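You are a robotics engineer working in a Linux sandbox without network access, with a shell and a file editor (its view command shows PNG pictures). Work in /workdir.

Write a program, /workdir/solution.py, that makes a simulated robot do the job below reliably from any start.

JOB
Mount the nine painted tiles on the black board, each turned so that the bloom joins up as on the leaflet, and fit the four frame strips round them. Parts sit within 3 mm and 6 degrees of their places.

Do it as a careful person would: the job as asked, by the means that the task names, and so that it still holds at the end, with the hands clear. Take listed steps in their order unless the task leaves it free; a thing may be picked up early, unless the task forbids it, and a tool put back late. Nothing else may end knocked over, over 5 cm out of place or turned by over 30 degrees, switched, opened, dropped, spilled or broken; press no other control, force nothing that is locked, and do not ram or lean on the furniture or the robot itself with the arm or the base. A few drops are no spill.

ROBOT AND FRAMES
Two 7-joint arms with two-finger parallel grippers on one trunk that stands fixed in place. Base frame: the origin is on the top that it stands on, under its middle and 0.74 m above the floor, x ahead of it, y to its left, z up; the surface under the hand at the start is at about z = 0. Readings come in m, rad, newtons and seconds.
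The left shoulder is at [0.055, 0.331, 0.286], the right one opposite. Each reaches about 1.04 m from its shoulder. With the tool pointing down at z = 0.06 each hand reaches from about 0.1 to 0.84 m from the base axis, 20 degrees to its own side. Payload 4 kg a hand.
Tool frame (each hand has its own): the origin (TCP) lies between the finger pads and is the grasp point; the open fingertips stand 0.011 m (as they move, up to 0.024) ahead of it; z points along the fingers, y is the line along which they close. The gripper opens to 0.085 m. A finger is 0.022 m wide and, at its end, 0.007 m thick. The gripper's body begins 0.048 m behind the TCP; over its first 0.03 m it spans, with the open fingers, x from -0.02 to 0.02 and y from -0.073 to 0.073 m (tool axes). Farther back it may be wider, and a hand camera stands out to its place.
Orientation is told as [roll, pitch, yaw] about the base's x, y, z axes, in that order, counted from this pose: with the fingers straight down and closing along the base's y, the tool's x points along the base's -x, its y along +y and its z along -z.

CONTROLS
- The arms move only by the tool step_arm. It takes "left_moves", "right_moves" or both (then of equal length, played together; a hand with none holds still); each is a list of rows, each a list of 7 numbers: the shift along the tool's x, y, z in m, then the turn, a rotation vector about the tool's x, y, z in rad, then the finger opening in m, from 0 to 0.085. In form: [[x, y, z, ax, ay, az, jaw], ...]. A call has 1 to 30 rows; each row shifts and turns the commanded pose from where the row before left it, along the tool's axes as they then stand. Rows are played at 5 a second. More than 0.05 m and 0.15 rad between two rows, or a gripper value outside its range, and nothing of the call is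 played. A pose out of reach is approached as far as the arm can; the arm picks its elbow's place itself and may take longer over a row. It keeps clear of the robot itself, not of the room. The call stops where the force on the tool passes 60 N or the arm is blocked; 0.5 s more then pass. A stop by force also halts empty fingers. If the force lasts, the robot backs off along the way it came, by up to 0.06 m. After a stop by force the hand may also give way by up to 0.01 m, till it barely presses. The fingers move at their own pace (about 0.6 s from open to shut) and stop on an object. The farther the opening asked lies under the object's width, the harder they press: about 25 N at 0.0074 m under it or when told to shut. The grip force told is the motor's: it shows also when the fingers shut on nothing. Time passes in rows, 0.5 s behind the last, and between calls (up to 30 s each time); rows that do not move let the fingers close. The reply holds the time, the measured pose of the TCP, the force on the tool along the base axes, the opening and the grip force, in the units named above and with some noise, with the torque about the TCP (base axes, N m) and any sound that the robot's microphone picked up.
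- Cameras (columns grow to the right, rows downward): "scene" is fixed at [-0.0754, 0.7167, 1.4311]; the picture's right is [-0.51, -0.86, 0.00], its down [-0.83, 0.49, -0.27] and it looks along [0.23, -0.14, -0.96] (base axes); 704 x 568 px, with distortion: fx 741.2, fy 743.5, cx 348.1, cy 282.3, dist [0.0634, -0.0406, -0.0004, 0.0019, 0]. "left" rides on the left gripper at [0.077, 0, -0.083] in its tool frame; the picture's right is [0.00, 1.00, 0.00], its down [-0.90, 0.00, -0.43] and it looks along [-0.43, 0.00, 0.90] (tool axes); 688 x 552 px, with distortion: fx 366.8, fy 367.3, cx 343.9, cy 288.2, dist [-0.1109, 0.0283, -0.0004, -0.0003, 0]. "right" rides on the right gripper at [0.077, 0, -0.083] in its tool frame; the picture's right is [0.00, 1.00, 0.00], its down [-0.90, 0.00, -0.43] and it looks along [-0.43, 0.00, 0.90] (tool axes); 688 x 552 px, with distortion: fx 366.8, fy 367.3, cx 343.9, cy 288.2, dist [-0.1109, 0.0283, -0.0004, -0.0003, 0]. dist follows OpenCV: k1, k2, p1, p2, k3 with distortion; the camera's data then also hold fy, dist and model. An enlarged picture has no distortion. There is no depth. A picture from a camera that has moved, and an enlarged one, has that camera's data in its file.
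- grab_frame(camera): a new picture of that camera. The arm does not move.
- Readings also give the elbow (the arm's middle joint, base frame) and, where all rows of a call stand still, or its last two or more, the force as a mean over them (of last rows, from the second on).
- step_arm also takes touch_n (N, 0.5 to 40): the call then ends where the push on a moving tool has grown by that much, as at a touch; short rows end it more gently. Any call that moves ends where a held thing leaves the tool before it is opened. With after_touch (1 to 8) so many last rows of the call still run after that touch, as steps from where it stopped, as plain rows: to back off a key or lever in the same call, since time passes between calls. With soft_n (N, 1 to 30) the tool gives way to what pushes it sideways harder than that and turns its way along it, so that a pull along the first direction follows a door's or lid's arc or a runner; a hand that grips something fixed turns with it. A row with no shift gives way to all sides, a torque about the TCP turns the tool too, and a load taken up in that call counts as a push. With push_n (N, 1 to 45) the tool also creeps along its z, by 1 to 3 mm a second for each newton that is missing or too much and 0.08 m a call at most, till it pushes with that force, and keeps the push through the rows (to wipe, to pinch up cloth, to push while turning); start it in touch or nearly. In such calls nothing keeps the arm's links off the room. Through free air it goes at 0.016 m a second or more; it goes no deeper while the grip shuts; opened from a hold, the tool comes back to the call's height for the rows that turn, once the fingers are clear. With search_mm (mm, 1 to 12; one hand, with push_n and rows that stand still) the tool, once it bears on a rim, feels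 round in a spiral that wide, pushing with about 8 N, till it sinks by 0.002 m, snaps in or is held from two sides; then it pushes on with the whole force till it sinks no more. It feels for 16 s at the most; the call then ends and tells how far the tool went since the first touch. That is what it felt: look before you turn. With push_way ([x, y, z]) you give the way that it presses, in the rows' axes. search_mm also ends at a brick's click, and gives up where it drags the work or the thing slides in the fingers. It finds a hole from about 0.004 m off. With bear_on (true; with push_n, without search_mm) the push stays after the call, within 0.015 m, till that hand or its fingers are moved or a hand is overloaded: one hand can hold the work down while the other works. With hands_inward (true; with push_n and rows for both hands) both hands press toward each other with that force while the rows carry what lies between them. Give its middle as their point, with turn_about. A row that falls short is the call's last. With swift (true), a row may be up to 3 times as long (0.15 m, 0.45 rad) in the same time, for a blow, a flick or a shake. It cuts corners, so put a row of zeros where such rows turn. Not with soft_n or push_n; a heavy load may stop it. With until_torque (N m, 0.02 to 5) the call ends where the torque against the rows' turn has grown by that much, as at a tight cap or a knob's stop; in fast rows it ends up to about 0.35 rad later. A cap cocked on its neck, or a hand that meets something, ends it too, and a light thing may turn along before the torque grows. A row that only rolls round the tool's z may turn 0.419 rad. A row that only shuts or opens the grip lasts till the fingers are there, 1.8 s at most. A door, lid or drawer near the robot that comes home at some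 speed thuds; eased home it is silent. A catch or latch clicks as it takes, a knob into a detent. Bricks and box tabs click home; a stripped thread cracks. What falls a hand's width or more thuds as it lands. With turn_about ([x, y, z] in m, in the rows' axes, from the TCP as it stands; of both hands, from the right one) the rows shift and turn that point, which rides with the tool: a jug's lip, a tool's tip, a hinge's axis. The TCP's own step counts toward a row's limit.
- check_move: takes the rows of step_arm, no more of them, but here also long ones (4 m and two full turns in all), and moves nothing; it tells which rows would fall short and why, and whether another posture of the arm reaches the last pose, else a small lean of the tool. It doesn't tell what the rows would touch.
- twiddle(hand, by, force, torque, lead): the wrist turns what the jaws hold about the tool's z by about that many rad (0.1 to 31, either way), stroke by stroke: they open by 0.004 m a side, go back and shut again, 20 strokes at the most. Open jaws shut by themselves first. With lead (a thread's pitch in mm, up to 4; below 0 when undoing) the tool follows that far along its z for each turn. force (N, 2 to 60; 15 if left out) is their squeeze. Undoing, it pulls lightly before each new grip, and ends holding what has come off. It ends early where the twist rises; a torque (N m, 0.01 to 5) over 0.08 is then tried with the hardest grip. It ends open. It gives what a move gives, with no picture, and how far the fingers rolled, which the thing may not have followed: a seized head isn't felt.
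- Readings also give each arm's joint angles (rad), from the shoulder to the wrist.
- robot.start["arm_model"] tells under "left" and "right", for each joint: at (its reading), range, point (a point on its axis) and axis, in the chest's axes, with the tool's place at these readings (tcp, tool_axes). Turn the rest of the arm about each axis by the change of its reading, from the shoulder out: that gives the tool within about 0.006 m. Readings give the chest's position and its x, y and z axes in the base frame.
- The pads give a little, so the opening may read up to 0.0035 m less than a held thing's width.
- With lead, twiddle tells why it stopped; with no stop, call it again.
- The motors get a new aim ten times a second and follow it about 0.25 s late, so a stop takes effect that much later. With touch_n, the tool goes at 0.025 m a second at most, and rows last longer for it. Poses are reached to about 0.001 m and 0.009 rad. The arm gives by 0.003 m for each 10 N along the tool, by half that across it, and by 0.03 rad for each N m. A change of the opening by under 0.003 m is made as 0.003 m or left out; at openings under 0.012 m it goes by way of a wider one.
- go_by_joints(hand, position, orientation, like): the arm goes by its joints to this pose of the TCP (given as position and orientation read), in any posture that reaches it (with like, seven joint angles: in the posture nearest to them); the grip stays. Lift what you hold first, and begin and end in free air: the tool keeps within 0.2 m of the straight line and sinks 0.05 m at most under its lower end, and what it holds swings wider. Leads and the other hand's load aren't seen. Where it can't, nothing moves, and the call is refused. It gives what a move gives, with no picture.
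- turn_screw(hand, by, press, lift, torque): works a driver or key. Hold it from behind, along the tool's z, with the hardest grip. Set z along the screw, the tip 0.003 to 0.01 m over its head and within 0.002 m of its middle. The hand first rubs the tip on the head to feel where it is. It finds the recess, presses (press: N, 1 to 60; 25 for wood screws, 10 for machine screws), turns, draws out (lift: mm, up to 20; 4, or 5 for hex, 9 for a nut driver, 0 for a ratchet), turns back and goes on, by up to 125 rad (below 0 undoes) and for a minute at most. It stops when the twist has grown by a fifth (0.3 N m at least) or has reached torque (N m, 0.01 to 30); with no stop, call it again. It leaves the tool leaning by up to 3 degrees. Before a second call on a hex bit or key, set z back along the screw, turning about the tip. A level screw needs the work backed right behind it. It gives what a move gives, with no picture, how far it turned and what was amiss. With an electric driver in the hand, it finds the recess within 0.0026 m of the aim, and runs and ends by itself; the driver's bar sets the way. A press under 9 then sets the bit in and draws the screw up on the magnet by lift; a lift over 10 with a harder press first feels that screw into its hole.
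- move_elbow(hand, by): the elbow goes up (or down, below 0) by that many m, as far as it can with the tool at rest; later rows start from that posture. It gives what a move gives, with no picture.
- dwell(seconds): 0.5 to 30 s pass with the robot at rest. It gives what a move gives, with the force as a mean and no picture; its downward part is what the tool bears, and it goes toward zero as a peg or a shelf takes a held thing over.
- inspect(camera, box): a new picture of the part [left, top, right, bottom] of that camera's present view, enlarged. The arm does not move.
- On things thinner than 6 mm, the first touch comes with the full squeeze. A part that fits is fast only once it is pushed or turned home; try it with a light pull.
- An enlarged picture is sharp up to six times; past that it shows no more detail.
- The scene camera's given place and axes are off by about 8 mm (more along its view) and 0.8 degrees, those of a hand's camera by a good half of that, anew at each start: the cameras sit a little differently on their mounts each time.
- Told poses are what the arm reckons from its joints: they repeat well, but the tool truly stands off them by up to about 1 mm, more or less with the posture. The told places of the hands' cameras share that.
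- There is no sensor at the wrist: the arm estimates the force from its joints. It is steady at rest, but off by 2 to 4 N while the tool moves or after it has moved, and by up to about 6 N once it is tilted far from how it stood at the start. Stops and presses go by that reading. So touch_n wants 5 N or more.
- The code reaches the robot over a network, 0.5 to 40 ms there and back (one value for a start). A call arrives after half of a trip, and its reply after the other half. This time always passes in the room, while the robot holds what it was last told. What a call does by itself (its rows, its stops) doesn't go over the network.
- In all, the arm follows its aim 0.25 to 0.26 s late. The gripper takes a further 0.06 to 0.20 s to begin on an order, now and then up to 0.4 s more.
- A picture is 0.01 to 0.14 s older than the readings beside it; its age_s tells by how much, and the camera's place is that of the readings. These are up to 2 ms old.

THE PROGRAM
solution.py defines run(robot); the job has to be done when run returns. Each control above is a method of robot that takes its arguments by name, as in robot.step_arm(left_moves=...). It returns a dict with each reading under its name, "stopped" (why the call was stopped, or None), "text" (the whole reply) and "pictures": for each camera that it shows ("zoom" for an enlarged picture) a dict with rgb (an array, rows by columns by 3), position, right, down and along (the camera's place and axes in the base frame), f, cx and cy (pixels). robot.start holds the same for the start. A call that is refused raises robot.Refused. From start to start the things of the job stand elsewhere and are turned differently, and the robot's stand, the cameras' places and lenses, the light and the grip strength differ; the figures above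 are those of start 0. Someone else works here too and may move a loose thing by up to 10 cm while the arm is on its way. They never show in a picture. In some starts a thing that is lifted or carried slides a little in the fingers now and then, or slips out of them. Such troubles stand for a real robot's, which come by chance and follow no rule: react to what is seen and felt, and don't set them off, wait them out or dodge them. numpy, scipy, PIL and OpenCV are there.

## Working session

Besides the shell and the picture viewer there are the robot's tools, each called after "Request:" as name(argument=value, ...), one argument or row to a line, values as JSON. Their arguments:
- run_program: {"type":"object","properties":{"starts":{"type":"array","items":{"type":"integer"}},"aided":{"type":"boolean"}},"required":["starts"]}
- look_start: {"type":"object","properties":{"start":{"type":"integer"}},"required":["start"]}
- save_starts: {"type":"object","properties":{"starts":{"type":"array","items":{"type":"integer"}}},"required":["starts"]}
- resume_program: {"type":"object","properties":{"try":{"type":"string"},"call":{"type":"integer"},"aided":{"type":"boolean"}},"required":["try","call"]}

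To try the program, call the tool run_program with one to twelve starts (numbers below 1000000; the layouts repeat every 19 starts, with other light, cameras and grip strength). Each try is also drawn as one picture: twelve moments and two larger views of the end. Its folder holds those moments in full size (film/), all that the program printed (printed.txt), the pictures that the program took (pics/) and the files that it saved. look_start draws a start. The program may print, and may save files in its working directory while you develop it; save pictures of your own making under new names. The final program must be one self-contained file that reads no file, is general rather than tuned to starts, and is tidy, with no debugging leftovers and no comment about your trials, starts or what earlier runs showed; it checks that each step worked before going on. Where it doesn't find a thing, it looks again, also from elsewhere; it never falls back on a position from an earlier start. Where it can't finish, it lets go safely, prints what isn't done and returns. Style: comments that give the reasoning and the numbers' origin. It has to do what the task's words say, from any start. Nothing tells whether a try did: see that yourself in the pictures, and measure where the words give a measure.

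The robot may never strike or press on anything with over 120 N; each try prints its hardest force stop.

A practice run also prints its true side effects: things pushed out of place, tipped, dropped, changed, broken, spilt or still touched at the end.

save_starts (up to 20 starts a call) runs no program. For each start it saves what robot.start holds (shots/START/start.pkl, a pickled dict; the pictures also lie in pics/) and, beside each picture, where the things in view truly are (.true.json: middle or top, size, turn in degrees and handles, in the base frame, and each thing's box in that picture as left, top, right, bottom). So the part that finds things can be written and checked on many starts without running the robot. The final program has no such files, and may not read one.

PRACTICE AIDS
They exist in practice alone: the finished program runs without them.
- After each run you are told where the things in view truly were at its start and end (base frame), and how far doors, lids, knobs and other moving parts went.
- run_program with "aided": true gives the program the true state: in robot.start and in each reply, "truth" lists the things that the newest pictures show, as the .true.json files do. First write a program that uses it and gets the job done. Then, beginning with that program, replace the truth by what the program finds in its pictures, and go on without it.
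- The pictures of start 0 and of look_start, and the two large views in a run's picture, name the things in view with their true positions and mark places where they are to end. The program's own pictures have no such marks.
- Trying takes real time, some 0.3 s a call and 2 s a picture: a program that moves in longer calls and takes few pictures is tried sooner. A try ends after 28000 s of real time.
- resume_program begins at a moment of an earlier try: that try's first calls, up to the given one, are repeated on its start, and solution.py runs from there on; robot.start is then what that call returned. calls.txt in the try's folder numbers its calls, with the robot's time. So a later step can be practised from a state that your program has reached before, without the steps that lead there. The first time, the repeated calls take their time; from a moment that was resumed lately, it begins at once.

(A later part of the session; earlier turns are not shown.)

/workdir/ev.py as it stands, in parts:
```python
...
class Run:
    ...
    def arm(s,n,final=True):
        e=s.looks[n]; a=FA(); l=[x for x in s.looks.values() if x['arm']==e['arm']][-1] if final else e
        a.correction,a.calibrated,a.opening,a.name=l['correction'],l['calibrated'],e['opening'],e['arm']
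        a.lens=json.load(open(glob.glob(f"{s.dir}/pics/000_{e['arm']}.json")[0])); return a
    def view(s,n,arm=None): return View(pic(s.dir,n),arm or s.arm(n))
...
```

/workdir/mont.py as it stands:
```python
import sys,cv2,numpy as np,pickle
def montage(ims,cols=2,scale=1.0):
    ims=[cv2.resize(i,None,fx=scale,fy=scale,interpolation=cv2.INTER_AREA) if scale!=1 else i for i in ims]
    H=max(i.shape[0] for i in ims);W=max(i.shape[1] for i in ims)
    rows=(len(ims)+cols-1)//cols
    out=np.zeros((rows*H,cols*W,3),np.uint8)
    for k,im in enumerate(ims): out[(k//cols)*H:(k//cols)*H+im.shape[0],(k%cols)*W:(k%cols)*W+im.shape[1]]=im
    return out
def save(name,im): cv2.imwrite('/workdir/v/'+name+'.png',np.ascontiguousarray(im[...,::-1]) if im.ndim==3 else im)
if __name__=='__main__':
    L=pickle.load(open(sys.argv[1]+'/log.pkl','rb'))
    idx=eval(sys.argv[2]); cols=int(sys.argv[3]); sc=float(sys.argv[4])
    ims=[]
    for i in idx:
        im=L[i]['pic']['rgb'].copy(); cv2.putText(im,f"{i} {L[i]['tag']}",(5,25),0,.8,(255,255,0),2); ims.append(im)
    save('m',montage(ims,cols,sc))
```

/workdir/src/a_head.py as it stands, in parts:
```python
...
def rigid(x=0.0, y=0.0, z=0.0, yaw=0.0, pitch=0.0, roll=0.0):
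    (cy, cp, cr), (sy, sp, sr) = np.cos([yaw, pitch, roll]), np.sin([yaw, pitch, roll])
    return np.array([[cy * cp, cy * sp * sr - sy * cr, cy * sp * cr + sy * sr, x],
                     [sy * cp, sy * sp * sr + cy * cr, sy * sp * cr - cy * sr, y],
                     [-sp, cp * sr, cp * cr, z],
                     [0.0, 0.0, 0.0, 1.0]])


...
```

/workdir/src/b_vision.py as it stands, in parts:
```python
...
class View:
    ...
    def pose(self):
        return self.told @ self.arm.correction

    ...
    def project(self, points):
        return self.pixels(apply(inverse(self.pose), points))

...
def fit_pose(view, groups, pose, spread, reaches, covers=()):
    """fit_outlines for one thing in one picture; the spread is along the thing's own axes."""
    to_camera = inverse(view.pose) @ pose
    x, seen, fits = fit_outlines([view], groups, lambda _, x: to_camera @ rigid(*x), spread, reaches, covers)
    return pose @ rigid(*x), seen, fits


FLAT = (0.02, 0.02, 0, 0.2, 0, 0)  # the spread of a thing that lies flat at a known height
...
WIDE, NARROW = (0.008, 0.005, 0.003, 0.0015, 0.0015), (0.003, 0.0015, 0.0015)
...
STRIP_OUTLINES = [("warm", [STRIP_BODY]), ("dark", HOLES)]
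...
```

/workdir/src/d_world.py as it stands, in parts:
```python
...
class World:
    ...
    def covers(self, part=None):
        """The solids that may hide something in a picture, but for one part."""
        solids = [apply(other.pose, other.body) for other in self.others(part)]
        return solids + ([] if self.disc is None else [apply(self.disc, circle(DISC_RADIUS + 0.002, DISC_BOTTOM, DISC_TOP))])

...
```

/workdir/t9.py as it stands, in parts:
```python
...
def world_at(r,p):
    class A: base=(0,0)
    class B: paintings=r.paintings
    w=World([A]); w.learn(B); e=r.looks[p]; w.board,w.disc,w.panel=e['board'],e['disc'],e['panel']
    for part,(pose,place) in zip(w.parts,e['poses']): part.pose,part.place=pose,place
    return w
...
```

```bash
cd /workdir; cat src/f_job.py src/z_dev.py
```

```text
# ---------------------------------------------------------------- the job

def attempt(action, *arguments):
    """Whether an action ran to its end; if not, prints why."""
    try:
        action(*arguments)
    except Trouble as trouble:
        print("Trouble:", trouble)
        return False
    return True


class Job:
    def __init__(self, robot):
        self.robot = robot
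        self.arms = [Arm(robot, "right"), Arm(robot, "left")]
        self.world = World(self.arms)
        self.busy = None  # the arm that is out over the table
        self.move = None  # the move that is under way, or that was broken off
        self.over = False
        self.turns = [0.35, -0.25, 0.15]  # by how much the bearings differ in further sweeps

    def go(self, arm, tool):
        """Takes an empty hand to a pose if there is a way; above the leaflet's top while that is not found."""
        obstacles, level = self.world.obstacles(), HIGH if self.world.panel is None else 0.12
        if not arm.reaches(tool) or obstacles.room(tool, OPEN) < 0.01:
            return False
        path = find_way(arm, obstacles, arm.at, tool, OPEN, level)
        if not path or not arm.can_follow(path):
            return False
        arm.jaw = OPEN
        return attempt(arm.follow, path, 0.04)

    def park(self, arm):
        """Takes a hand aside; by the joints if its wrist has flipped or it finds no other way."""
        if not arm.flipped and self.go(arm, arm.outpost(0.95, 0.44)):
            return True
        if not self.go(arm, arm.outpost(arm.side * arm.bearing(arm.at), 0.44, yaw=arm.at[3])):
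            arm.rise(max(HIGH - arm.at[2], 0))
        return any(map(arm.unwind, (0.95, 1.3, 0.6, 0.2))) or self.go(arm, arm.outpost(0.95, 0.44))

    def turn_to(self, arm):
        """Only one arm at a time is out over the table."""
        if self.busy not in (None, arm) and not self.park(self.busy):
            raise Trouble(f"the {self.busy.name} arm found no way aside")
        self.busy = arm

    def sweep(self, turn):
        """Pictures of the whole table from high up; `turn` varies the bearings."""
        views = []
        for arm, bearings in zip(self.arms, ((0.7, -0.1, -0.8), (1.5, 0.7, -0.1, -0.9))):
            self.turn_to(arm)
            for bearing in bearings:
                for radius, pitch in ((0.37, 0.35), (0.5, 0)):
                    if self.go(arm, arm.outpost(bearing + turn, radius, pitch)):
                        views.append(arm.look())
        return views

    def survey(self):
        """Finds the leaflet, the board and the clock face; returns the pictures."""
        world, views = self.world, []
        for arm in self.arms:
            self.park(arm)
        for turn in (0, *self.turns):
            views += self.sweep(turn)
            panels = [(view, panel) for view in views if (panel := find_panel(view)) is not None]
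            if panels:
                world.panel = min(panels, key=lambda entry: apart(entry[0].pose, entry[1])[0])[1]
                if world.find_board(views):
                    world.find_disc(views)
                    return views
        raise Trouble("the leaflet or the board was not found")

    def calibrate(self, arm, sweep):
        """Finds the camera's true place on the hand from pictures of the board taken all round.

        The sweep's pictures are taken from other places, which tells a turn of the camera from one of the board.
        """
        world = self.world
        face = apply(world.board, lattice(SLAB.min(0), SLAB.max(0), 0.04))
        views = [view for view in sweep if view.arm is arm and view.shows(face) > 0.5]
        self.turn_to(arm)
        middle = apply(world.board, (0, 0, BOARD_TOP))
        bearing = np.arctan2(*(middle[:2] - arm.base)[::-1])
        for turn in np.linspace(0.4, 2 * np.pi - 0.4, 6):
            if any(self.go(arm, arm.viewpoint(middle, 0.3, bearing + arm.side * turn, pitch))
                   for pitch in (0.3, 0, 0.55, -0.25)):
                views.append(arm.look())
        if len(views) < 3:
            return
        board = world.board

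        def locate(view, x):
            return inverse(view.told @ rigid(*x[:6])) @ board @ rigid(*x[6:])

        spread = [0.005] * 3 + [0.01] * 3 + [0.01, 0.01, 0.001, 0.03, 0, 0]
        x, seen, fits = fit_outlines(views, BOARD_OUTLINES, locate, spread, (0.012, *WIDE))
        if fits.sum() > 0.6 * seen.sum():
            arm.correction, arm.calibrated = rigid(*x[:6]), True
            world.set_board(board @ rigid(*x[6:]))

    def read_leaflet(self):
        """Cuts the nine paintings out of an enlarged picture of the view FROM ABOVE."""
        world = self.world
        for turn, pitch, arm in itertools.product((0, 0.5, -0.5, 0.9, -0.9), (-0.35, -0.1), self.arms[::-1]):
            tool = arm.viewpoint(world.panel[:3, 3], 0.3, numbers(world.panel)[3] + QUARTER + turn, pitch)
            if not (arm.calibrated and arm.reaches(tool)):
                continue
            self.turn_to(arm)
            panel = find_panel(view := arm.look()) if self.go(arm, tool) else None
            if panel is None:
                continue
            pixels = view.project(apply(panel, 1.2 * PANEL_CORNERS)) - view.centre + (arm.lens["cx"], arm.lens["cy"])
            box = [int(value) for value in (*pixels.min(0), *pixels.max(0))]
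            zoom = View(self.robot.inspect(camera=arm.name, box=box)["pictures"]["zoom"], arm)
            panel, seen, fits = fit_pose(zoom, [("no blue", [PANEL_CORNERS])], panel, (0.005,) * 3 + (0.05,) * 3, NARROW)
            if fits[0] > 0.8 * seen[0]:
                world.panel = panel
                world.learn(Bloom(zoom, panel))
                return
        raise Trouble("the leaflet could not be read")

    def ready_arms(self):
        return sorted((arm for arm in self.arms if arm.calibrated), key=lambda arm: arm is not self.busy)

    def look_at(self, point, distance):
        """Pictures of a point from one side after another, each taken when it is asked for."""
        for arm in self.ready_arms():
            for yaw in arm.at[3] + np.array([0, 1.5, -1.5, 3.0]):
                tools = [arm.viewpoint(point, distance, yaw, pitch) for pitch in (0.2, 0.5, -0.1, 0.75)]
                if any(map(arm.reaches, tools)):
                    self.turn_to(arm)
                    if any(self.go(arm, tool) for tool in tools):
                        yield arm.look()

    def hunt(self, part):
        """Looks for a part round where it was last known."""
        near = np.r_[part.pose[:2, 3], 0.01]
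        part.pose = part.place = None
        for view in self.look_at(near, 0.3):
            self.world.find_parts([view], [part])
            if part.pose is not None:
                return

    def check_board(self):
        """Makes sure of the board's pose, and of each part that counts as mounted."""
        world = self.world
        unsure = [part for part in world.parts if part.place is not None]
        for view in self.look_at(apply(world.board, (0, 0, BOARD_TOP)), 0.32):
            if not (world.measure_board(view) or world.find_board([view]) and world.measure_board(view, WIDE)):
                continue
            unsure = [part for part in unsure if not (world.track(view, part) and world.check_seat(part))]
            if not unsure:
                return
        for part in unsure:
            self.hunt(part)

    def pick(self, move):
        """Takes a part up; False if the look before the grasp calls for another plan."""
        world, arm, part = self.world, move.arm, move.part
        arm.jaw = move.opening
        arm.follow(move.approach, 0.04)
        view, expected = arm.look(), part.pose
        if not world.track(view, part):
            self.hunt(part)
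            return False
        for other in world.others(part):
            if other.place is None and apart(other.pose, part.pose)[0] < 0.12:
                world.track(view, other)
        tool, (distance, angle) = part.pose @ move.grasp, apart(part.pose, expected)
        if distance > 0.008 or angle > 0.1 or world.obstacles(part).room(tool, move.opening) < 0.002:
            return False
        part.study(view)
        arm.settle(raised(tool, 0.022))
        if arm.lower_to(tool):
            raise Trouble(f"a finger touched something beside {part.name}")
        move.grasp = centred(inverse(part.pose) @ arm.tool)
        arm.set_jaw(part.width - 0.012)  # far enough under the width for the full squeeze
        if not arm.holds(part.width):
            arm.set_jaw(move.opening)
            raise Trouble(f"the jaws did not close on {part.name}")
        move.origin, shift = rigid(*(move.lift[1] - move.lift[0])[:3, 3]) @ part.pose, arm.aim[:3] - expected[:3, 3]
        arm.follow([np.r_[pose[:3, 3] + shift, arm.aim[3:]] for pose in move.lift], 0.01)
        return True

    def in_hand(self, move):
        """Takes a picture and measures how the part sits in the fingers now; returns the picture."""
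        part, view = move.part, move.arm.look()
        if not move.arm.holds(part.width):
            raise Trouble(f"{part.name} has left the fingers")
        move.grasp = part.grasp_in(view, move.grasp)
        part.pose = view.tool @ inverse(move.grasp)
        return view

    def carry(self, move):
        """Takes the held part to its goal's hover pose, and looks at it there."""
        arm, obstacles = move.arm, self.world.obstacles(move.part)
        path = carry_way(arm, obstacles, move.part, move.grasp, arm.at, move.goal @ move.hover)
        if not path:
            raise Trouble(f"there is no clear way for {move.part.name}")
        arm.follow(path)
        return self.in_hand(move)

    def has_entered(self, move, early):
        """Whether the held part is far enough down its peg or both its dowels to be let go."""
        part = move.part
        self.in_hand(move)
        return apply(part.pose, part.sockets)[:, 2].max() < BOARD_TOP + max(early + 0.002, 0.55 * part.guide)

    def seat(self, move):
        """Lowers a part onto its peg or dowels, as far as the fingers may go."""
        world, arm, part = self.world, move.arm, move.part
        for _ in range(3):
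            if not world.measure_board(self.carry(move)):
                raise Trouble("the board is not where it was")
            move.goal = world.board @ part.places[move.place]
            seated = move.goal @ move.grasp
            early = early_release(world.obstacles(part), part, seated)
            if early > 0.75 * part.guide:
                raise Trouble(f"the fingers have no room to mount {part.name}")
            arm.follow([arm.six(raised(seated, CARRY - BOARD_TOP), arm.at)], 0.012)
            arm.settle(raised(seated, part.guide + 0.003))
            release = raised(seated, early)
            touched = arm.lower_to(release)
            if self.has_entered(move, early):
                return
            if touched:
                arm.feel()
                arm.rise(max(release[2, 3] - arm.at[2], 0))
                if self.has_entered(move, early):
                    return
            arm.rise(part.guide)
        raise Trouble(f"{part.name} would not go down into its place")

    def set_down(self, move):
        """Lowers a part onto a free spot."""
        self.carry(move)
        tool = move.goal @ move.grasp
        move.arm.settle(raised(tool, 0.025))
        move.arm.lower_to(raised(tool, -0.002))

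    def let_go(self, arm):
        arm.set_jaw(min(arm.opening + RELEASE, OPEN))
        arm.rise(LOOK)

    def carry_out(self, move):
        """Moves a part, and looks at where it has come to lie."""
        world, arm, part = self.world, move.arm, move.part
        self.move = move
        if self.pick(move):
            self.in_hand(move)
            if move.place is None:
                self.set_down(move)
            else:
                self.seat(move)
            self.let_go(arm)
            arm.set_jaw(OPEN)
            view, part.pose = arm.look(), move.goal
            if move.place is not None:
                world.measure_board(view)
            if world.track(view, part):
                world.check_seat(part)
            else:
                self.hunt(part)
        self.move = None

    def empty_hand(self):
        """After a move was broken off: puts back what the hand still holds, and lifts the hand clear."""
        move, arm, part = self.move, self.move.arm, self.move.part
        placed = False
        if move.origin is not None and arm.holds(part.width):
            move.goal, move.hover = move.origin, rigid(z=CARRY)
            lowest = apply(arm.tool @ inverse(move.grasp), part.body)[:, 2].min()
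            placed = attempt(arm.rise, max(0, CARRY - lowest)) and attempt(self.set_down, move)
        if arm.grips and not placed and arm.at[2] > TILE[2] + 0.004:
            arm.lower_to(raised(arm.tool, TILE[2] / 2 - arm.at[2]))
        if move.origin is not None:
            part.pose, move.origin = arm.tool @ inverse(move.grasp), None
        if arm.grips:
            self.let_go(arm)
        arm.rise(max(0, 0.12 - arm.at[2]))

    def recover(self):
        """Empties the hand, and looks at what has become of the part and the board."""
        move = self.move
        self.empty_hand()
        move.part.mishaps, self.move = (*move.part.mishaps, move), None
        if move.part.pose is not None:
            self.hunt(move.part)
        self.check_board()

    def next_move(self):
        """Tiles go before strips, as on the leaflet; a detour over the table is the last choice."""
        for arm in self.arms:
            if arm.flipped:
                self.turn_to(arm)
                self.park(arm)
        loose = self.world.loose()
        loose = [part for part in loose if part.is_tile == loose[0].is_tile and part.pose is not None]
        loose.sort(key=lambda part: len(part.mishaps) + part.put_off)
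        for onto_board, part in itertools.product((True, False), loose):
            if move := plan(self.world, part, self.ready_arms(), onto_board, self.turn_to):
                return move
            part.put_off += 1
        return None

    def prepare(self):
        world = self.world
        views = self.survey()
        for arm in self.arms[::-1]:
            self.calibrate(arm, views)
        self.read_leaflet()
        world.find_disc(views)
        world.find_parts(views, world.parts)
        world.map_table()

    def step(self):
        """Does the next thing, or notes that there is nothing more to do."""
        world = self.world
        if self.move:
            self.recover()
        elif not world.loose():
            self.check_board()
            self.over = not world.loose()
        elif move := self.next_move():
            self.carry_out(move)
        elif self.turns:
            world.find_parts(self.sweep(self.turns.pop(0)), world.loose())
        else:
            self.over = True

    def finish(self):
        if self.move:
            self.empty_hand()
        for arm in self.arms:
            self.park(arm)


def run(robot):
    job = Job(robot)
    if any(attempt(job.prepare) for _ in range(2)):
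        for _ in range(50):  # the 13 parts take 14 steps if all goes well
            if not job.over:
                attempt(job.step)
    attempt(job.finish)
    if not job.world.parts:
        print("Not done: nothing is mounted, as the kit was not found.")
    for part in job.world.loose():
        print("Not done:", part.name, "is not mounted.")


# ---- dev logging
import pickle, time, traceback
LOG, EV, T0 = open("dev.txt", "w"), [], time.time()
def log(*a):
    print(f"[{S['n']} p{S.get('p')} {time.time()-T0:.0f}s]", *a, file=LOG, flush=True)
S = dict(n=0, truth={}, job=None)
def f6(p):
    if p is None: return None
    v = numbers(p); return "(%.1f %.1f %.1f | %.1f %.1f %.1f)" % (*v[:3] * 1e3, *np.degrees(v[3:]))
COL = "green yellow orange teal white red blue purple pink".split()
def pn(part): 
    k = S['job'].world.parts.index(part); return COL[k] if k < 9 else f"strip{k-8}"
def tr(name, pose):
    c = [t for t in S.get('last') or [] if name.rstrip('1234') in t['name']]
    if not c or pose is None: return ''
    t = min(c, key=lambda t: np.linalg.norm(np.array(t['centre']) - pose[:3, 3]))
    return "true(%d %d %d | %d t%d)" % (*np.round(np.array(t['centre']) * 1e3), t['yaw'], t['tilt'])
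class Spy:
    def __init__(s, r): s.r = r; s.start = r.start; s.Refused = r.Refused
    def __getattr__(s, k):
        def call(**kw):
            t = time.time()
            try: out = getattr(s.r, k)(**kw)
            except s.r.Refused as e: log('REFUSED', k, e); raise
            finally: S['t_' + k] = S.get('t_' + k, 0) + time.time() - t
            S['n'] += 1; S['stopped'] = out.get('stopped')
            if out.get('pictures'): S['p'] = S.get('p', 0) + 1; S['last'] = out.get('truth')
            if k == 'check_move' and 'fall short' in out['text']: log('  check:', out['text'][:130].replace('\n', ' '))
            if out.get('stopped') and 'as much as' not in out['stopped']: log('  stopped:', out['stopped'][:75], [out.get(h + '_contact_force') for h in ('left', 'right') if h + '_moves' in kw])
            if k != 'check_move' and any(w in out['text'] for w in ('thud', 'sound', 'click')): log('  sound:', [l for l in out['text'].split('\n') if any(w in l for w in ('thud', 'sound', 'click'))])
            return out
        return call
def wrap(owner, name, after):
    f = owner[name] if isinstance(owner, dict) else getattr(owner, name)
    def g(*a, **k):
        try: r = f(*a, **k)
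        except Trouble as e:
            if not hasattr(e, 'told'): e.told = 1; log('TROUBLE in', name, e)
            raise
        after(r, *a, **k); return r
    owner.__setitem__(name, g) if isinstance(owner, dict) else setattr(owner, name, g)
def snap(tag, **k):
    w = S['job'].world
    EV.append(dict(tag=tag, n=S['n'], p=S['p'], board=w.board, disc=w.disc, panel=w.panel, poses=[(p.pose, p.place) for p in w.parts], truth=S.get('last'), **k))
def _look(view, arm):
    view.n = S['n']; snap('look', arm=arm.name, opening=arm.opening, correction=arm.correction, calibrated=arm.calibrated, at=arm.at, joints=arm.joints)
wrap(Arm, 'look', _look)
def e6(arm, tool):
    v = arm.at - arm.six(tool, arm.at); return "%.1f %.1f %.1f|%d %d %d" % (*v[:3] * 1e3, *np.round(v[3:] * 1e3))
wrap(Arm, 'lower_to', lambda r, arm, tool: log('  lower', S.pop('settle', ''), '>', e6(arm, tool), 'touch' if r else ''))
wrap(Arm, 'settle', lambda r, arm, tool: S.__setitem__('settle', e6(arm, tool)))
wrap(Arm, 'feel', lambda r, arm: log('  FEEL', S.get('stopped')))
wrap(Job, 'survey', lambda r, j: log('survey', len(r), 'board', f6(j.world.board), 'panel', f6(j.world.panel), 'disc', f6(j.world.disc)))
wrap(Job, 'calibrate', lambda r, j, arm, _: log('calib', arm.name, arm.calibrated, f6(arm.correction), 'board', f6(j.world.board), tr('board', j.world.board), S.get('fit')))
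wrap(Job, 'read_leaflet', lambda r, j: (log('leaflet', f6(j.world.panel), S.get('fit')), snap('bloom', paintings=j.world.bloom.paintings)))
wrap(globals(), 'fit_outlines', lambda r, *a, **k: S.__setitem__('fit', f"{r[2].tolist()}/{r[1].tolist()}"))
wrap(globals(), 'fit_painting', lambda r, *a, **k: S.__setitem__('fit', f"m{r[1]:.2f}"))
wrap(World, 'find_parts', lambda r, w, views, wanted: [log('found', pn(p), f6(p.pose), tr(pn(p), p.pose)) for p in wanted])
wrap(World, 'track', lambda r, w, view, p: log('  track', pn(p), r, f6(p.pose), tr(pn(p), p.pose), S.get('fit')))
wrap(World, 'measure_board', lambda r, w, *a, **k: log('  board', r, f6(w.board), tr('board', w.board), S.get('fit')))
wrap(World, 'check_seat', lambda r, w, p: log('  SEAT', pn(p), r, [f6(inverse(w.board @ q) @ p.pose) for q in p.places if apart(w.board @ q, p.pose)[0] < .03]))
wrap(Job, 'in_hand', lambda r, j, m: log('  inhand', f6(m.part.pose), tr(pn(m.part), m.part.pose), 'g', f6(m.grasp @ DOWN), S.get('fit')))
wrap(globals(), 'plan', lambda m, w, part, arms, onto, _: log('PLAN', pn(part), onto, m and f'{m.arm.name} {f6(m.grasp @ DOWN)} {m.opening:.3f} {m.place} {f6(m.goal)} lift {np.round((m.lift[1] - part.pose)[:2, 3], 3)}'))
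wrap(Arm, 'unwind', lambda r, arm, b: log('UNWIND', arm.name, r, np.round(arm.joints, 2)))
wrap(World, 'find_disc', lambda r, w, v: log('disc', f6(w.disc), tr('clock', w.disc)))
wrap(Job, 'carry_out', lambda r, *a: None)
_init, _run = Job.__init__, run
def _i(s, robot): _init(s, robot); S['job'] = s
Job.__init__ = _i
def run(robot):
    try: _run(Spy(robot))
    except Exception: log(traceback.format_exc()); print(traceback.format_exc()[-600:])
    log('END', {k: round(v) for k, v in S.items() if k.startswith('t_')})
    pickle.dump(EV, open('ev.pkl', 'wb'))
```

```bash
cd /workdir; cat ev.py t9.py t11.py sub.py sm.sh; ls runs | tail -20; grep -h "track strip\|found strip" runs/018_*/dev.txt runs/020_*/dev.txt | grep track | awk '{print $NF, $(NF-1), $(NF-2)}' | head -5
```

```text
import pickle,glob,time,json,sys,os
for f in ('a_head','b_vision','c_arm','d_world','e_plan','f_job'): exec(compile(open(f'/workdir/src/{f}.py').read(),f,'exec'))
from mont import montage,save
def f6(p):
    if p is None: return None
    v = numbers(p); return "(%.1f %.1f %.1f | %.1f %.1f %.1f)" % (*v[:3] * 1e3, *np.degrees(v[3:]))
def pic(run,n):
    f=[f for f in sorted(glob.glob(f'{run}/pics/*.png'),key=lambda f:int(os.path.basename(f).split('_')[0])) if '/000_' not in f][n-1]
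    d=json.load(open(f[:-4]+'.json')); d['rgb']=cv2.imread(f)[...,::-1].copy(); return d
class FA: pass
class Run:
    def __init__(s,key):
        s.dir=glob.glob(f'/workdir/runs/{key}*')[0]; s.ev=pickle.load(open(s.dir+'/ev.pkl','rb'))
        s.looks={e.get('p',k+1):e for k,e in enumerate(s.ev) if e['tag']=='look'}
        s.paintings=next((e['paintings'] for e in s.ev if e['tag']=='bloom'),None)
    def arm(s,n,final=True):
        e=s.looks[n]; a=FA(); l=[x for x in s.looks.values() if x['arm']==e['arm']][-1] if final else e
        a.correction,a.calibrated,a.opening,a.name=l['correction'],l['calibrated'],e['opening'],e['arm']
        a.lens=json.load(open(glob.glob(f"{s.dir}/pics/000_{e['arm']}.json")[0])); return a
    def view(s,n,arm=None): return View(pic(s.dir,n),arm or s.arm(n))
def draw(view,solids,im=None,col=(255,0,255),k=1):
    if im is None: im=cv2.resize(view.rgb,None,fx=k,fy=k,interpolation=cv2.INTER_CUBIC)
    for so in solids:
        p=(view.project(so)+.5)*k-.5; h=cv2.convexHull(np.float32(p)); cv2.polylines(im,[np.int32(h*16)],True,col,1,cv2.LINE_AA,4)
    return im
from ev import *
import re
def world_at(r,p):
    class A: base=(0,0)
    class B: paintings=r.paintings
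    w=World([A]); w.learn(B); e=r.looks[p]; w.board,w.disc,w.panel=e['board'],e['disc'],e['panel']
    for part,(pose,place) in zip(w.parts,e['poses']): part.pose,part.place=pose,place
    return w
if __name__=="__main__":
  for key in sys.argv[1:]:
    r=Run(key); held=None; print(key)
    for line in open(r.dir+'/dev.txt'):
        m=re.match(r'\[\d+ p(\d+) \d+s\]\s+(inhand|board \w+) \(([^)]*)\) true\(([^)]*)\)(.*)',line)
        if not m: continue
        p=int(m[1]); est=np.array([float(x) for x in m[3].replace('|','').split()])
        if m[2]=='inhand': held=(p,rigid(*est[:3]/1e3,*np.radians(est[3:]))); continue
        w=world_at(r,p); v=r.view(p); tag='empty'
        if held and held[0]==p:
            part=min(w.loose(),key=lambda q:9 if q.pose is None else apart(q.pose,r.looks[p-1]['poses'][w.parts.index(q)][0])[0]*-1+ (5 if q.is_tile!=(r.looks[p]['opening']>0.03) else 0)+ abs(q.pose[2,3]-0.06)); part.pose=held[1]; tag='tile' if part.is_tile else 'strip'
        if tag!='strip' and 'all' not in os.environ and w.parts[8].place is None: continue
        pose,seen,fits=fit_pose(v,w.board_outlines(),w.board,(0.003,0.003,0,0.02,0,0),NARROW,w.covers())
        print(p,r.looks[p]['arm'][0],tag,'old',est[[0,1,3]],'new',np.round(numbers(pose)[[0,1,3]]*(1e3,1e3,57.296),1),'true',m[4],m[5].strip(),fits.tolist())
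from ev import *
COL = "green yellow orange teal white red blue purple pink".split()
def bloom_of(r):
    b=Bloom.__new__(Bloom); b.paintings=r.paintings
    x, y = plane_grid(PAINTED / 2, b.SPACING); b.disc = np.hypot(x, y) < PAINTED / 2
    turned = np.exp(-1j * b.YAWS)[:, None] * (x + 1j * y)[b.disc]
    pixels = (np.stack([turned.real, turned.imag], -1) / PAINTED * SAMPLES + (SAMPLES - 1) / 2).clip(0, SAMPLES - 1)
    b.discs = np.array([unit(sample(blur(p, 1.5), pixels).reshape(len(b.YAWS), -1)) for p in b.paintings]); return b
def truth(e,name):
    t=[t for t in e['truth'] or [] if name in t['name']]
    return t and t[0]
if __name__=='__main__':
  out=[]
  for key in sys.argv[1:]:
    r=Run(key); b=bloom_of(r)
    for p in range(1,15):
        v=r.view(p); e=r.looks[p]
        if not v.arm.calibrated: continue
        for s,n,g in b.guesses(v):
            if s<0.4 or v.shows(apply(g,TILE_FACE))<.9: continue
            pose,m=fit_painting(v,b.paintings[n],g,FLAT); t=truth(e,COL[n]+' bloom')
            near=bool(t) and np.linalg.norm(pose[:3,3]-t['centre'])<.01
            ok=near and abs(nearest_turn(numbers(pose)[3]-np.radians(t['yaw']),0))<.15
            out.append((np.linalg.norm(v.pose[:3,3]-pose[:3,3]),m,s,ok+near,n,int(ok)+int(near)))
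  out=np.array(out,float)
  for lo,hi in ((0,.42),(.42,.48),(.48,.54),(.54,.62),(.62,2)):
    o=out[(out[:,0]>lo)&(out[:,0]<=hi)]
    print(lo,hi)
    for k,name in ((2,'true'),(1,'wrong turn'),(0,'false')):
        m=np.sort(o[o[:,5]==k,1]); print('  ',name,len(m),np.round(m[:8] if k==2 else m[::-1][:6],2))
def sub(p,*pairs):
    p='/workdir/src/'+p+'.py'; s=open(p).read()
    for a,b in pairs:
        if isinstance(a,tuple): a=s[s.index(a[0]):s.index(a[1],s.index(a[0]))] if a[1] else s[s.index(a[0]):]
        assert s.count(a)==1,(p,a[:60],s.count(a))
        s=s.replace(a,b)
    open(p,'w').write(s)
#!/bin/bash
# short summary of runs
for d in "$@"; do echo "== $d"; grep -E "TROUBLE|REFUSED|stopped|sound|None|False|Trace|Error|END" $d/dev.txt | cut -c1-170 | head -${N:-25}; echo "plans $(grep -c PLAN $d/dev.txt) checks-failed $(grep -c check: $d/dev.txt)"; done
009_start7
010_start7
011_start7
012_start7
013_start7
014_start7
015_start7
016_start190
016_start193
016_start199
016_start202
017_start190
018_start209
018_start212
018_start218
018_start222
020_start212
020_start221
020_start224
020_start226
32] 32]/[141, [112,
28] 28]/[102, [95,
16] 16]/[114, [89,
32] 32]/[141, [141,
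32] 32]/[141, [112,
```

```bash
cd /workdir; cat > t15.py <<'E'
from t9 import *
r=Run('020_start221')
ims=[]
for p in sorted(r.looks):
    if p<100: continue
    e=r.looks[p]; t=[t for t in e['truth'] or [] if 'strip' in t['name'] and t['tilt']>30]
    if t:
        t=t[0]; v=r.view(p); c=v.project(np.array([t['centre']]))[0]
        print(p,e['arm'][0],t['name'],np.round(t['centre'],3),t['yaw'],t['tilt'],np.round(c),round(np.linalg.norm(v.pose[:3,3]-t['centre']),2),end=' | ' if p%2 else '\n')
print(t)
E
python3 t15.py | cut -c1-230 | head -40
```

```text
101 l oak frame strip [ 0.28  -0.068  0.031] 134.0 94 [372. 227.] 0.28 | 102 l oak frame strip [ 0.28  -0.068  0.031] 134.0 94 [548.  -2.] 0.31
103 l oak frame strip [ 0.28  -0.068  0.031] 134.0 94 [184. 129.] 0.39 | 104 r oak frame strip [ 0.28  -0.068  0.031] 134.0 94 [752.  13.] 0.19
105 r oak frame strip [ 0.28  -0.068  0.031] 134.0 94 [823. -25.] 0.18 | 106 r oak frame strip [ 0.28  -0.068  0.031] 134.0 94 [715. 606.] 0.36
107 r oak frame strip [ 0.28  -0.068  0.031] 134.0 94 [716. 684.] 0.33 | 108 r oak frame strip [ 0.28  -0.068  0.031] 134.0 94 [632. 554.] 0.36
109 r oak frame strip [ 0.28  -0.068  0.031] 134.0 94 [406.  50.] 0.15 | 110 r oak frame strip [ 0.273 -0.089  0.044] 131.0 104 [754. -37.] 0.15
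111 r oak frame strip [ 0.289 -0.076  0.009] 149.0 90 [484.  -6.] 0.17 | 112 r oak frame strip [ 0.289 -0.076  0.009] 149.0 90 [634.  10.] 0.17
113 r oak frame strip [ 0.289 -0.076  0.009] 149.0 90 [689. -46.] 0.15 | 114 r oak frame strip [ 0.289 -0.076  0.009] 149.0 90 [563.  45.] 0.21
115 r oak frame strip [ 0.289 -0.076  0.009] 149.0 90 [353. 277.] 0.22 | 116 r oak frame strip [ 0.289 -0.076  0.009] 149.0 90 [381. 255.] 0.29
117 r oak frame strip [ 0.289 -0.076  0.009] 149.0 90 [377. 324.] 0.19 | 118 r oak frame strip [ 0.289 -0.076  0.009] 149.0 90 [395. 336.] 0.2
119 r oak frame strip [ 0.289 -0.076  0.009] 149.0 90 [379. 292.] 0.3 | 120 r oak frame strip [ 0.289 -0.076  0.009] 149.0 90 [573.  72.] 0.37
121 r oak frame strip [ 0.289 -0.076  0.009] 149.0 90 [373. 317.] 0.19 | 122 r oak frame strip [ 0.289 -0.076  0.009] 149.0 90 [360. 286.] 0.19
123 r oak frame strip [ 0.289 -0.076  0.009] 149.0 90 [360. 290.] 0.21 | 124 r oak frame strip [ 0.289 -0.076  0.009] 149.0 90 [362. 302.] 0.22
125 r oak frame strip [ 0.289 -0.076  0.009] 149.0 90 [380. 287.] 0.3 | 126 r oak frame strip [ 0.289 -0.076  0.009] 149.0 90 [571.  74.] 0.37
127 r oak frame strip [ 0.289 -0.076  0.009] 149.0 90 [376. 325.] 0.19 | 128 r oak frame strip [ 0.289 -0.076  0.009] 149.0 90 [395. 345.] 0.22
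129 r oak frame strip [ 0.289 -0.076  0.009] 149.0 90 [398. 349.] 0.22 | 130 r oak frame strip [ 0.289 -0.076  0.009] 149.0 90 [378. 321.] 0.19
131 r oak frame strip [ 0.289 -0.076  0.009] 149.0 90 [395. 334.] 0.2 | 132 r oak frame strip [ 0.289 -0.076  0.009] 149.0 90 [378. 298.] 0.3
133 r oak frame strip [ 0.289 -0.076  0.009] 149.0 90 [570.  74.] 0.37 | 134 r oak frame strip [ 0.289 -0.076  0.009] 149.0 90 [375. 314.] 0.19
135 r oak frame strip [ 0.289 -0.076  0.009] 149.0 90 [375. 271.] 0.3 | 136 r oak frame strip [ 0.289 -0.076  0.009] 149.0 90 [374. 315.] 0.19
137 r oak frame strip [ 0.289 -0.076  0.009] 149.0 90 [376. 272.] 0.3 | 138 r oak frame strip [ 0.289 -0.076  0.009] 149.0 90 [374. 321.] 0.19
139 r oak frame strip [ 0.289 -0.076  0.009] 149.0 90 [365. 330.] 0.21 | 140 r oak frame strip [ 0.289 -0.076  0.009] 149.0 90 [376. 288.] 0.3
141 r oak frame strip [ 0.289 -0.076  0.009] 149.0 90 [223. 434.] 0.4 | 142 r oak frame strip [ 0.289 -0.076  0.009] 149.0 90 [377. 352.] 0.19
143 r oak frame strip [ 0.289 -0.076  0.009] 149.0 90 [395. 342.] 0.21 | 144 r oak frame strip [ 0.289 -0.076  0.009] 149.0 90 [377. 355.] 0.19
145 r oak frame strip [ 0.289 -0.076  0.009] 149.0 90 [347. 334.] 0.21 | 146 r oak frame strip [ 0.289 -0.076  0.009] 149.0 90 [399. 341.] 0.21
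147 r oak frame strip [ 0.289 -0.076  0.009] 149.0 90 [378. 356.] 0.19 | 148 r oak frame strip [ 0.289 -0.076  0.009] 149.0 90 [396. 369.] 0.21
149 r oak frame strip [ 0.289 -0.076  0.009] 149.0 90 [377. 360.] 0.19 | 150 r oak frame strip [ 0.289 -0.076  0.009] 149.0 90 [348. 332.] 0.21
151 r oak frame strip [ 0.289 -0.076  0.009] 149.0 90 [366. 351.] 0.2 | 152 r oak frame strip [ 0.289 -0.076  0.009] 149.0 90 [352. 335.] 0.2
{'name': 'oak frame strip', 'centre': [0.289, -0.076, 0.009], 'size': [0.242, 0.018, 0.022], 'yaw': 149.0, 'tilt': 90, 'foot_top_z': [0.0, 0.018]}
```

```bash
cd /workdir; cat mont.py | head -20; python3 - <<'E'
from t9 import *
r=Run('020_start221')
ims=[r.view(p).rgb[40:-40,40:-40] for p in (101,115,116,120,135,141)]
a=np.vstack([np.hstack(ims[:3]),np.hstack(ims[3:])]); save('m',cv2.resize(a,None,fx=.8,fy=.8,interpolation=cv2.INTER_AREA))
E
```

```text
import sys,cv2,numpy as np,pickle
def montage(ims,cols=2,scale=1.0):
    ims=[cv2.resize(i,None,fx=scale,fy=scale,interpolation=cv2.INTER_AREA) if scale!=1 else i for i in ims]
    H=max(i.shape[0] for i in ims);W=max(i.shape[1] for i in ims)
    rows=(len(ims)+cols-1)//cols
    out=np.zeros((rows*H,cols*W,3),np.uint8)
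    for k,im in enumerate(ims): out[(k//cols)*H:(k//cols)*H+im.shape[0],(k%cols)*W:(k%cols)*W+im.shape[1]]=im
    return out
def save(name,im): cv2.imwrite('/workdir/v/'+name+'.png',np.ascontiguousarray(im[...,::-1]) if im.ndim==3 else im)
if __name__=='__main__':
    L=pickle.load(open(sys.argv[1]+'/log.pkl','rb'))
    idx=eval(sys.argv[2]); cols=int(sys.argv[3]); sc=float(sys.argv[4])
    ims=[]
    for i in idx:
        im=L[i]['pic']['rgb'].copy(); cv2.putText(im,f"{i} {L[i]['tag']}",(5,25),0,.8,(255,255,0),2); ims.append(im)
    save('m',montage(ims,cols,sc))
```

View /workdir/v/m.png

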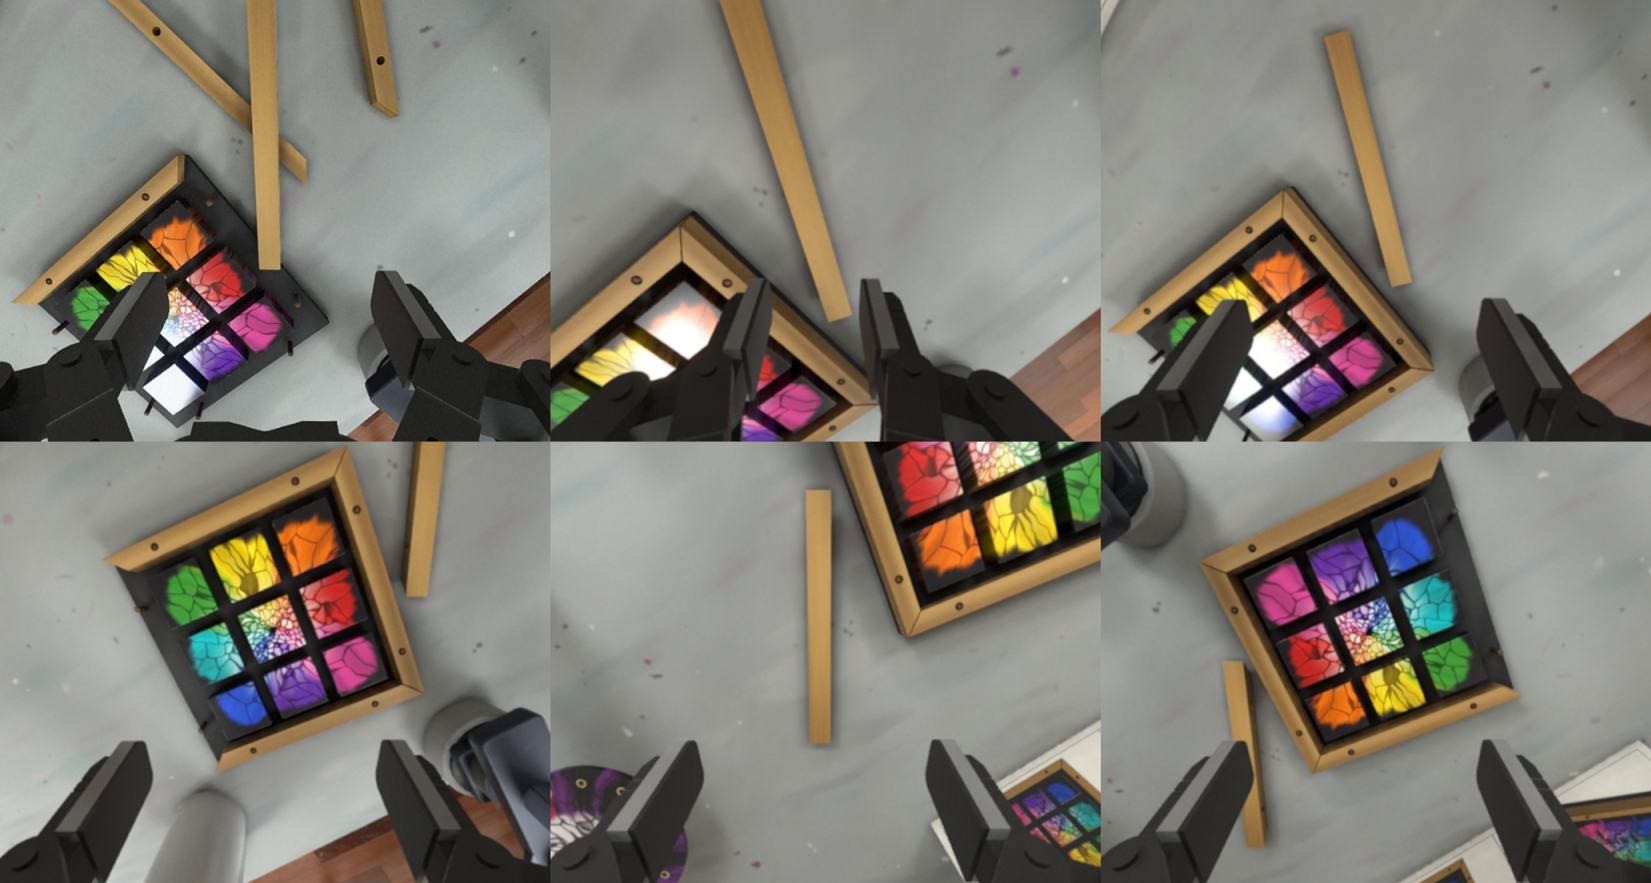

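```bash
cd /workdir; cat > t16.py <<'E'
from t9 import *
out=[]
t0=time.time();n=0
for key in ('018_start209','018_start212','018_start218','018_start222','020_start224','020_start226'):
    r=Run(key)
    for p,e in r.looks.items():
        if p>16 and p%3: continue
        v=r.view(p)
        if not v.arm.calibrated or not e['truth']: continue
        w=world_at(r,p) if e['poses'] else None
        for t in e['truth']:
            if 'strip' not in t['name'] or t['tilt']>3 or t['centre'][2]>0.026: continue
            g=rigid(*t['centre'],np.radians(t['yaw']))
            cov=[c for c in w.covers() if np.linalg.norm(c.mean(0)-g[:3,3])>0.02] if w else []
            pose,seen,fits=fit_pose(v,STRIP_OUTLINES,g,FLAT,WIDE,cov); n+=1
            if fits[0]>=max(40,.6*seen[0]): out.append((np.linalg.norm(v.pose[:3,3]-g[:3,3]),t['centre'][2]>0.02,seen[1],fits[1],fits[0]/seen[0],p,int(key[-3:])))
out=np.array(out,float); print(n,(time.time()-t0)/n)
for m in (0,1):
  for lo,hi in ((0,.25),(.25,.38),(.38,.5),(.5,.6),(.6,2)):
    o=out[(out[:,0]>lo)&(out[:,0]<=hi)&(out[:,1]==m)]
    if len(o):
      k=o[:,2]>=8
      print(m,lo,hi,len(o),'noholes',(~k).sum(),'hole share pct 2,10,50',np.round(np.percentile(o[k,3]/o[k,2],[0,5,20,50]),2),'edge',np.round(np.percentile(o[:,4],[5,50]),2))
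E
python3 t16.py
```

```text
872 0.050083153018163976
0 0 0.25 33 noholes 1 hole share pct 2,10,50 [0.38 0.7  0.97 1.  ] edge [0.89 1.  ]
0 0.25 0.38 58 noholes 4 hole share pct 2,10,50 [0.5  0.69 1.   1.  ] edge [0.86 1.  ]
0 0.38 0.5 112 noholes 2 hole share pct 2,10,50 [0.  0.5 1.  1. ] edge [0.85 1.  ]
0 0.5 0.6 25 noholes 0 hole share pct 2,10,50 [0.91 1.   1.   1.  ] edge [0.94 1.  ]
0 0.6 2 2 noholes 0 hole share pct 2,10,50 [1. 1. 1. 1.] edge [1. 1.]
1 0 0.25 19 noholes 0 hole share pct 2,10,50 [0.19 0.47 1.   1.  ] edge [0.93 1.  ]
1 0.25 0.38 11 noholes 0 hole share pct 2,10,50 [1. 1. 1. 1.] edge [0.98 1.  ]
1 0.38 0.5 1 noholes 0 hole share pct 2,10,50 [1. 1. 1. 1.] edge [1. 1.]
```

```bash
cd /workdir; cp -r src src_020; python3 - <<'E'
from t9 import *
for key in ('020_start221','020_start226','018_start209'):
    r=Run(key); print(sorted({round(e['opening']*1e3,1) for e in r.looks.values() if e['opening']<0.027 or 0.045<e['opening']<0.055}))
E
grep -n "is_tile\|\.painting\|Part(" src/*.py | cut -c1-150
```

```text
[18.0, 52.0]
[18.1, 26.6, 52.2]
[18.0, 51.8]
src/b_vision.py:363:        self.paintings = [cut_out(view, rgb, panel @ rigid(x * scale, y * scale), PAINTED * scale) for x, y in CELLS]
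src/b_vision.py:369:        self.discs = np.array([unit(sample(blur(p, 1.5), pixels).reshape(len(self.YAWS), -1)) for p in self.paintings])
src/d_world.py:20:    def is_tile(self):
src/d_world.py:21:        return self.painting is not None
src/d_world.py:30:        return (PEG_TOP if self.is_tile else DOWEL_TOP) - BOARD_TOP
src/d_world.py:35:        return [(x, 0, -self.size[2] / 2) for x in ((0,) if self.is_tile else (-DOWEL_ALONG, DOWEL_ALONG))]
src/d_world.py:39:        if self.is_tile:
src/d_world.py:40:            pose, match = fit_painting(view, self.painting, pose, spread)
src/d_world.py:54:        return max(flat, (quality / (1.03 if self.is_tile else 1.2), free), key=lambda entry: entry[0])
src/d_world.py:58:        if self.is_tile:
src/d_world.py:69:        if self.is_tile and self.measure(view, self.pose, FLAT)[0] > 0.9:
src/d_world.py:70:            self.painting = cut_out(view, view.rgb.astype(np.float32), self.pose @ TILE_TOP)
src/d_world.py:126:        self.parts = [Part(f"the tile for row {k // 3 + 1}, column {k % 3 + 1}", TILE, TILE_BODY, [TILE_PLACES[k]], painting)
src/d_world.py:127:                      for k, painting in enumerate(bloom.paintings)]
src/d_world.py:128:        self.parts += [Part(f"frame strip {k + 1}", STRIP, STRIP_BODY, STRIP_PLACES) for k in range(4)]
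src/d_world.py:218:        tiles, strips = [part for part in wanted if part.is_tile], [part for part in wanted if not part.is_tile]
src/e_plan.py:26:            range(4) if part.is_tile else (0, 2), (0, 0.25, -0.25, 0.5, 0.7, 0.9),
src/e_plan.py:27:            (0, 0.012, -0.012) if part.is_tile else (0, 0.02, -0.02, 0.04, -0.04, 0.07, -0.07), (0.011, 0.005)):
src/e_plan.py:53:    return [rigid(z=up)] if part.is_tile else [rigid(0, out, up + 0.01) for out in (0.045, 0.03, -0.03)]
src/e_plan.py:113:            apron = part.size / 2 + ((0.02, 0.02, 0.05) if part.is_tile else (0, 0.012, 0.05))
src/f_job.py:299:        loose = [part for part in loose if part.is_tile == loose[0].is_tile and part.pose is not None]
src/z_dev.py:57:wrap(Job, 'read_leaflet', lambda r, j: (log('leaflet', f6(j.world.panel), S.get('fit')), snap('bloom', paintings=j.world.bloom.paintin
```

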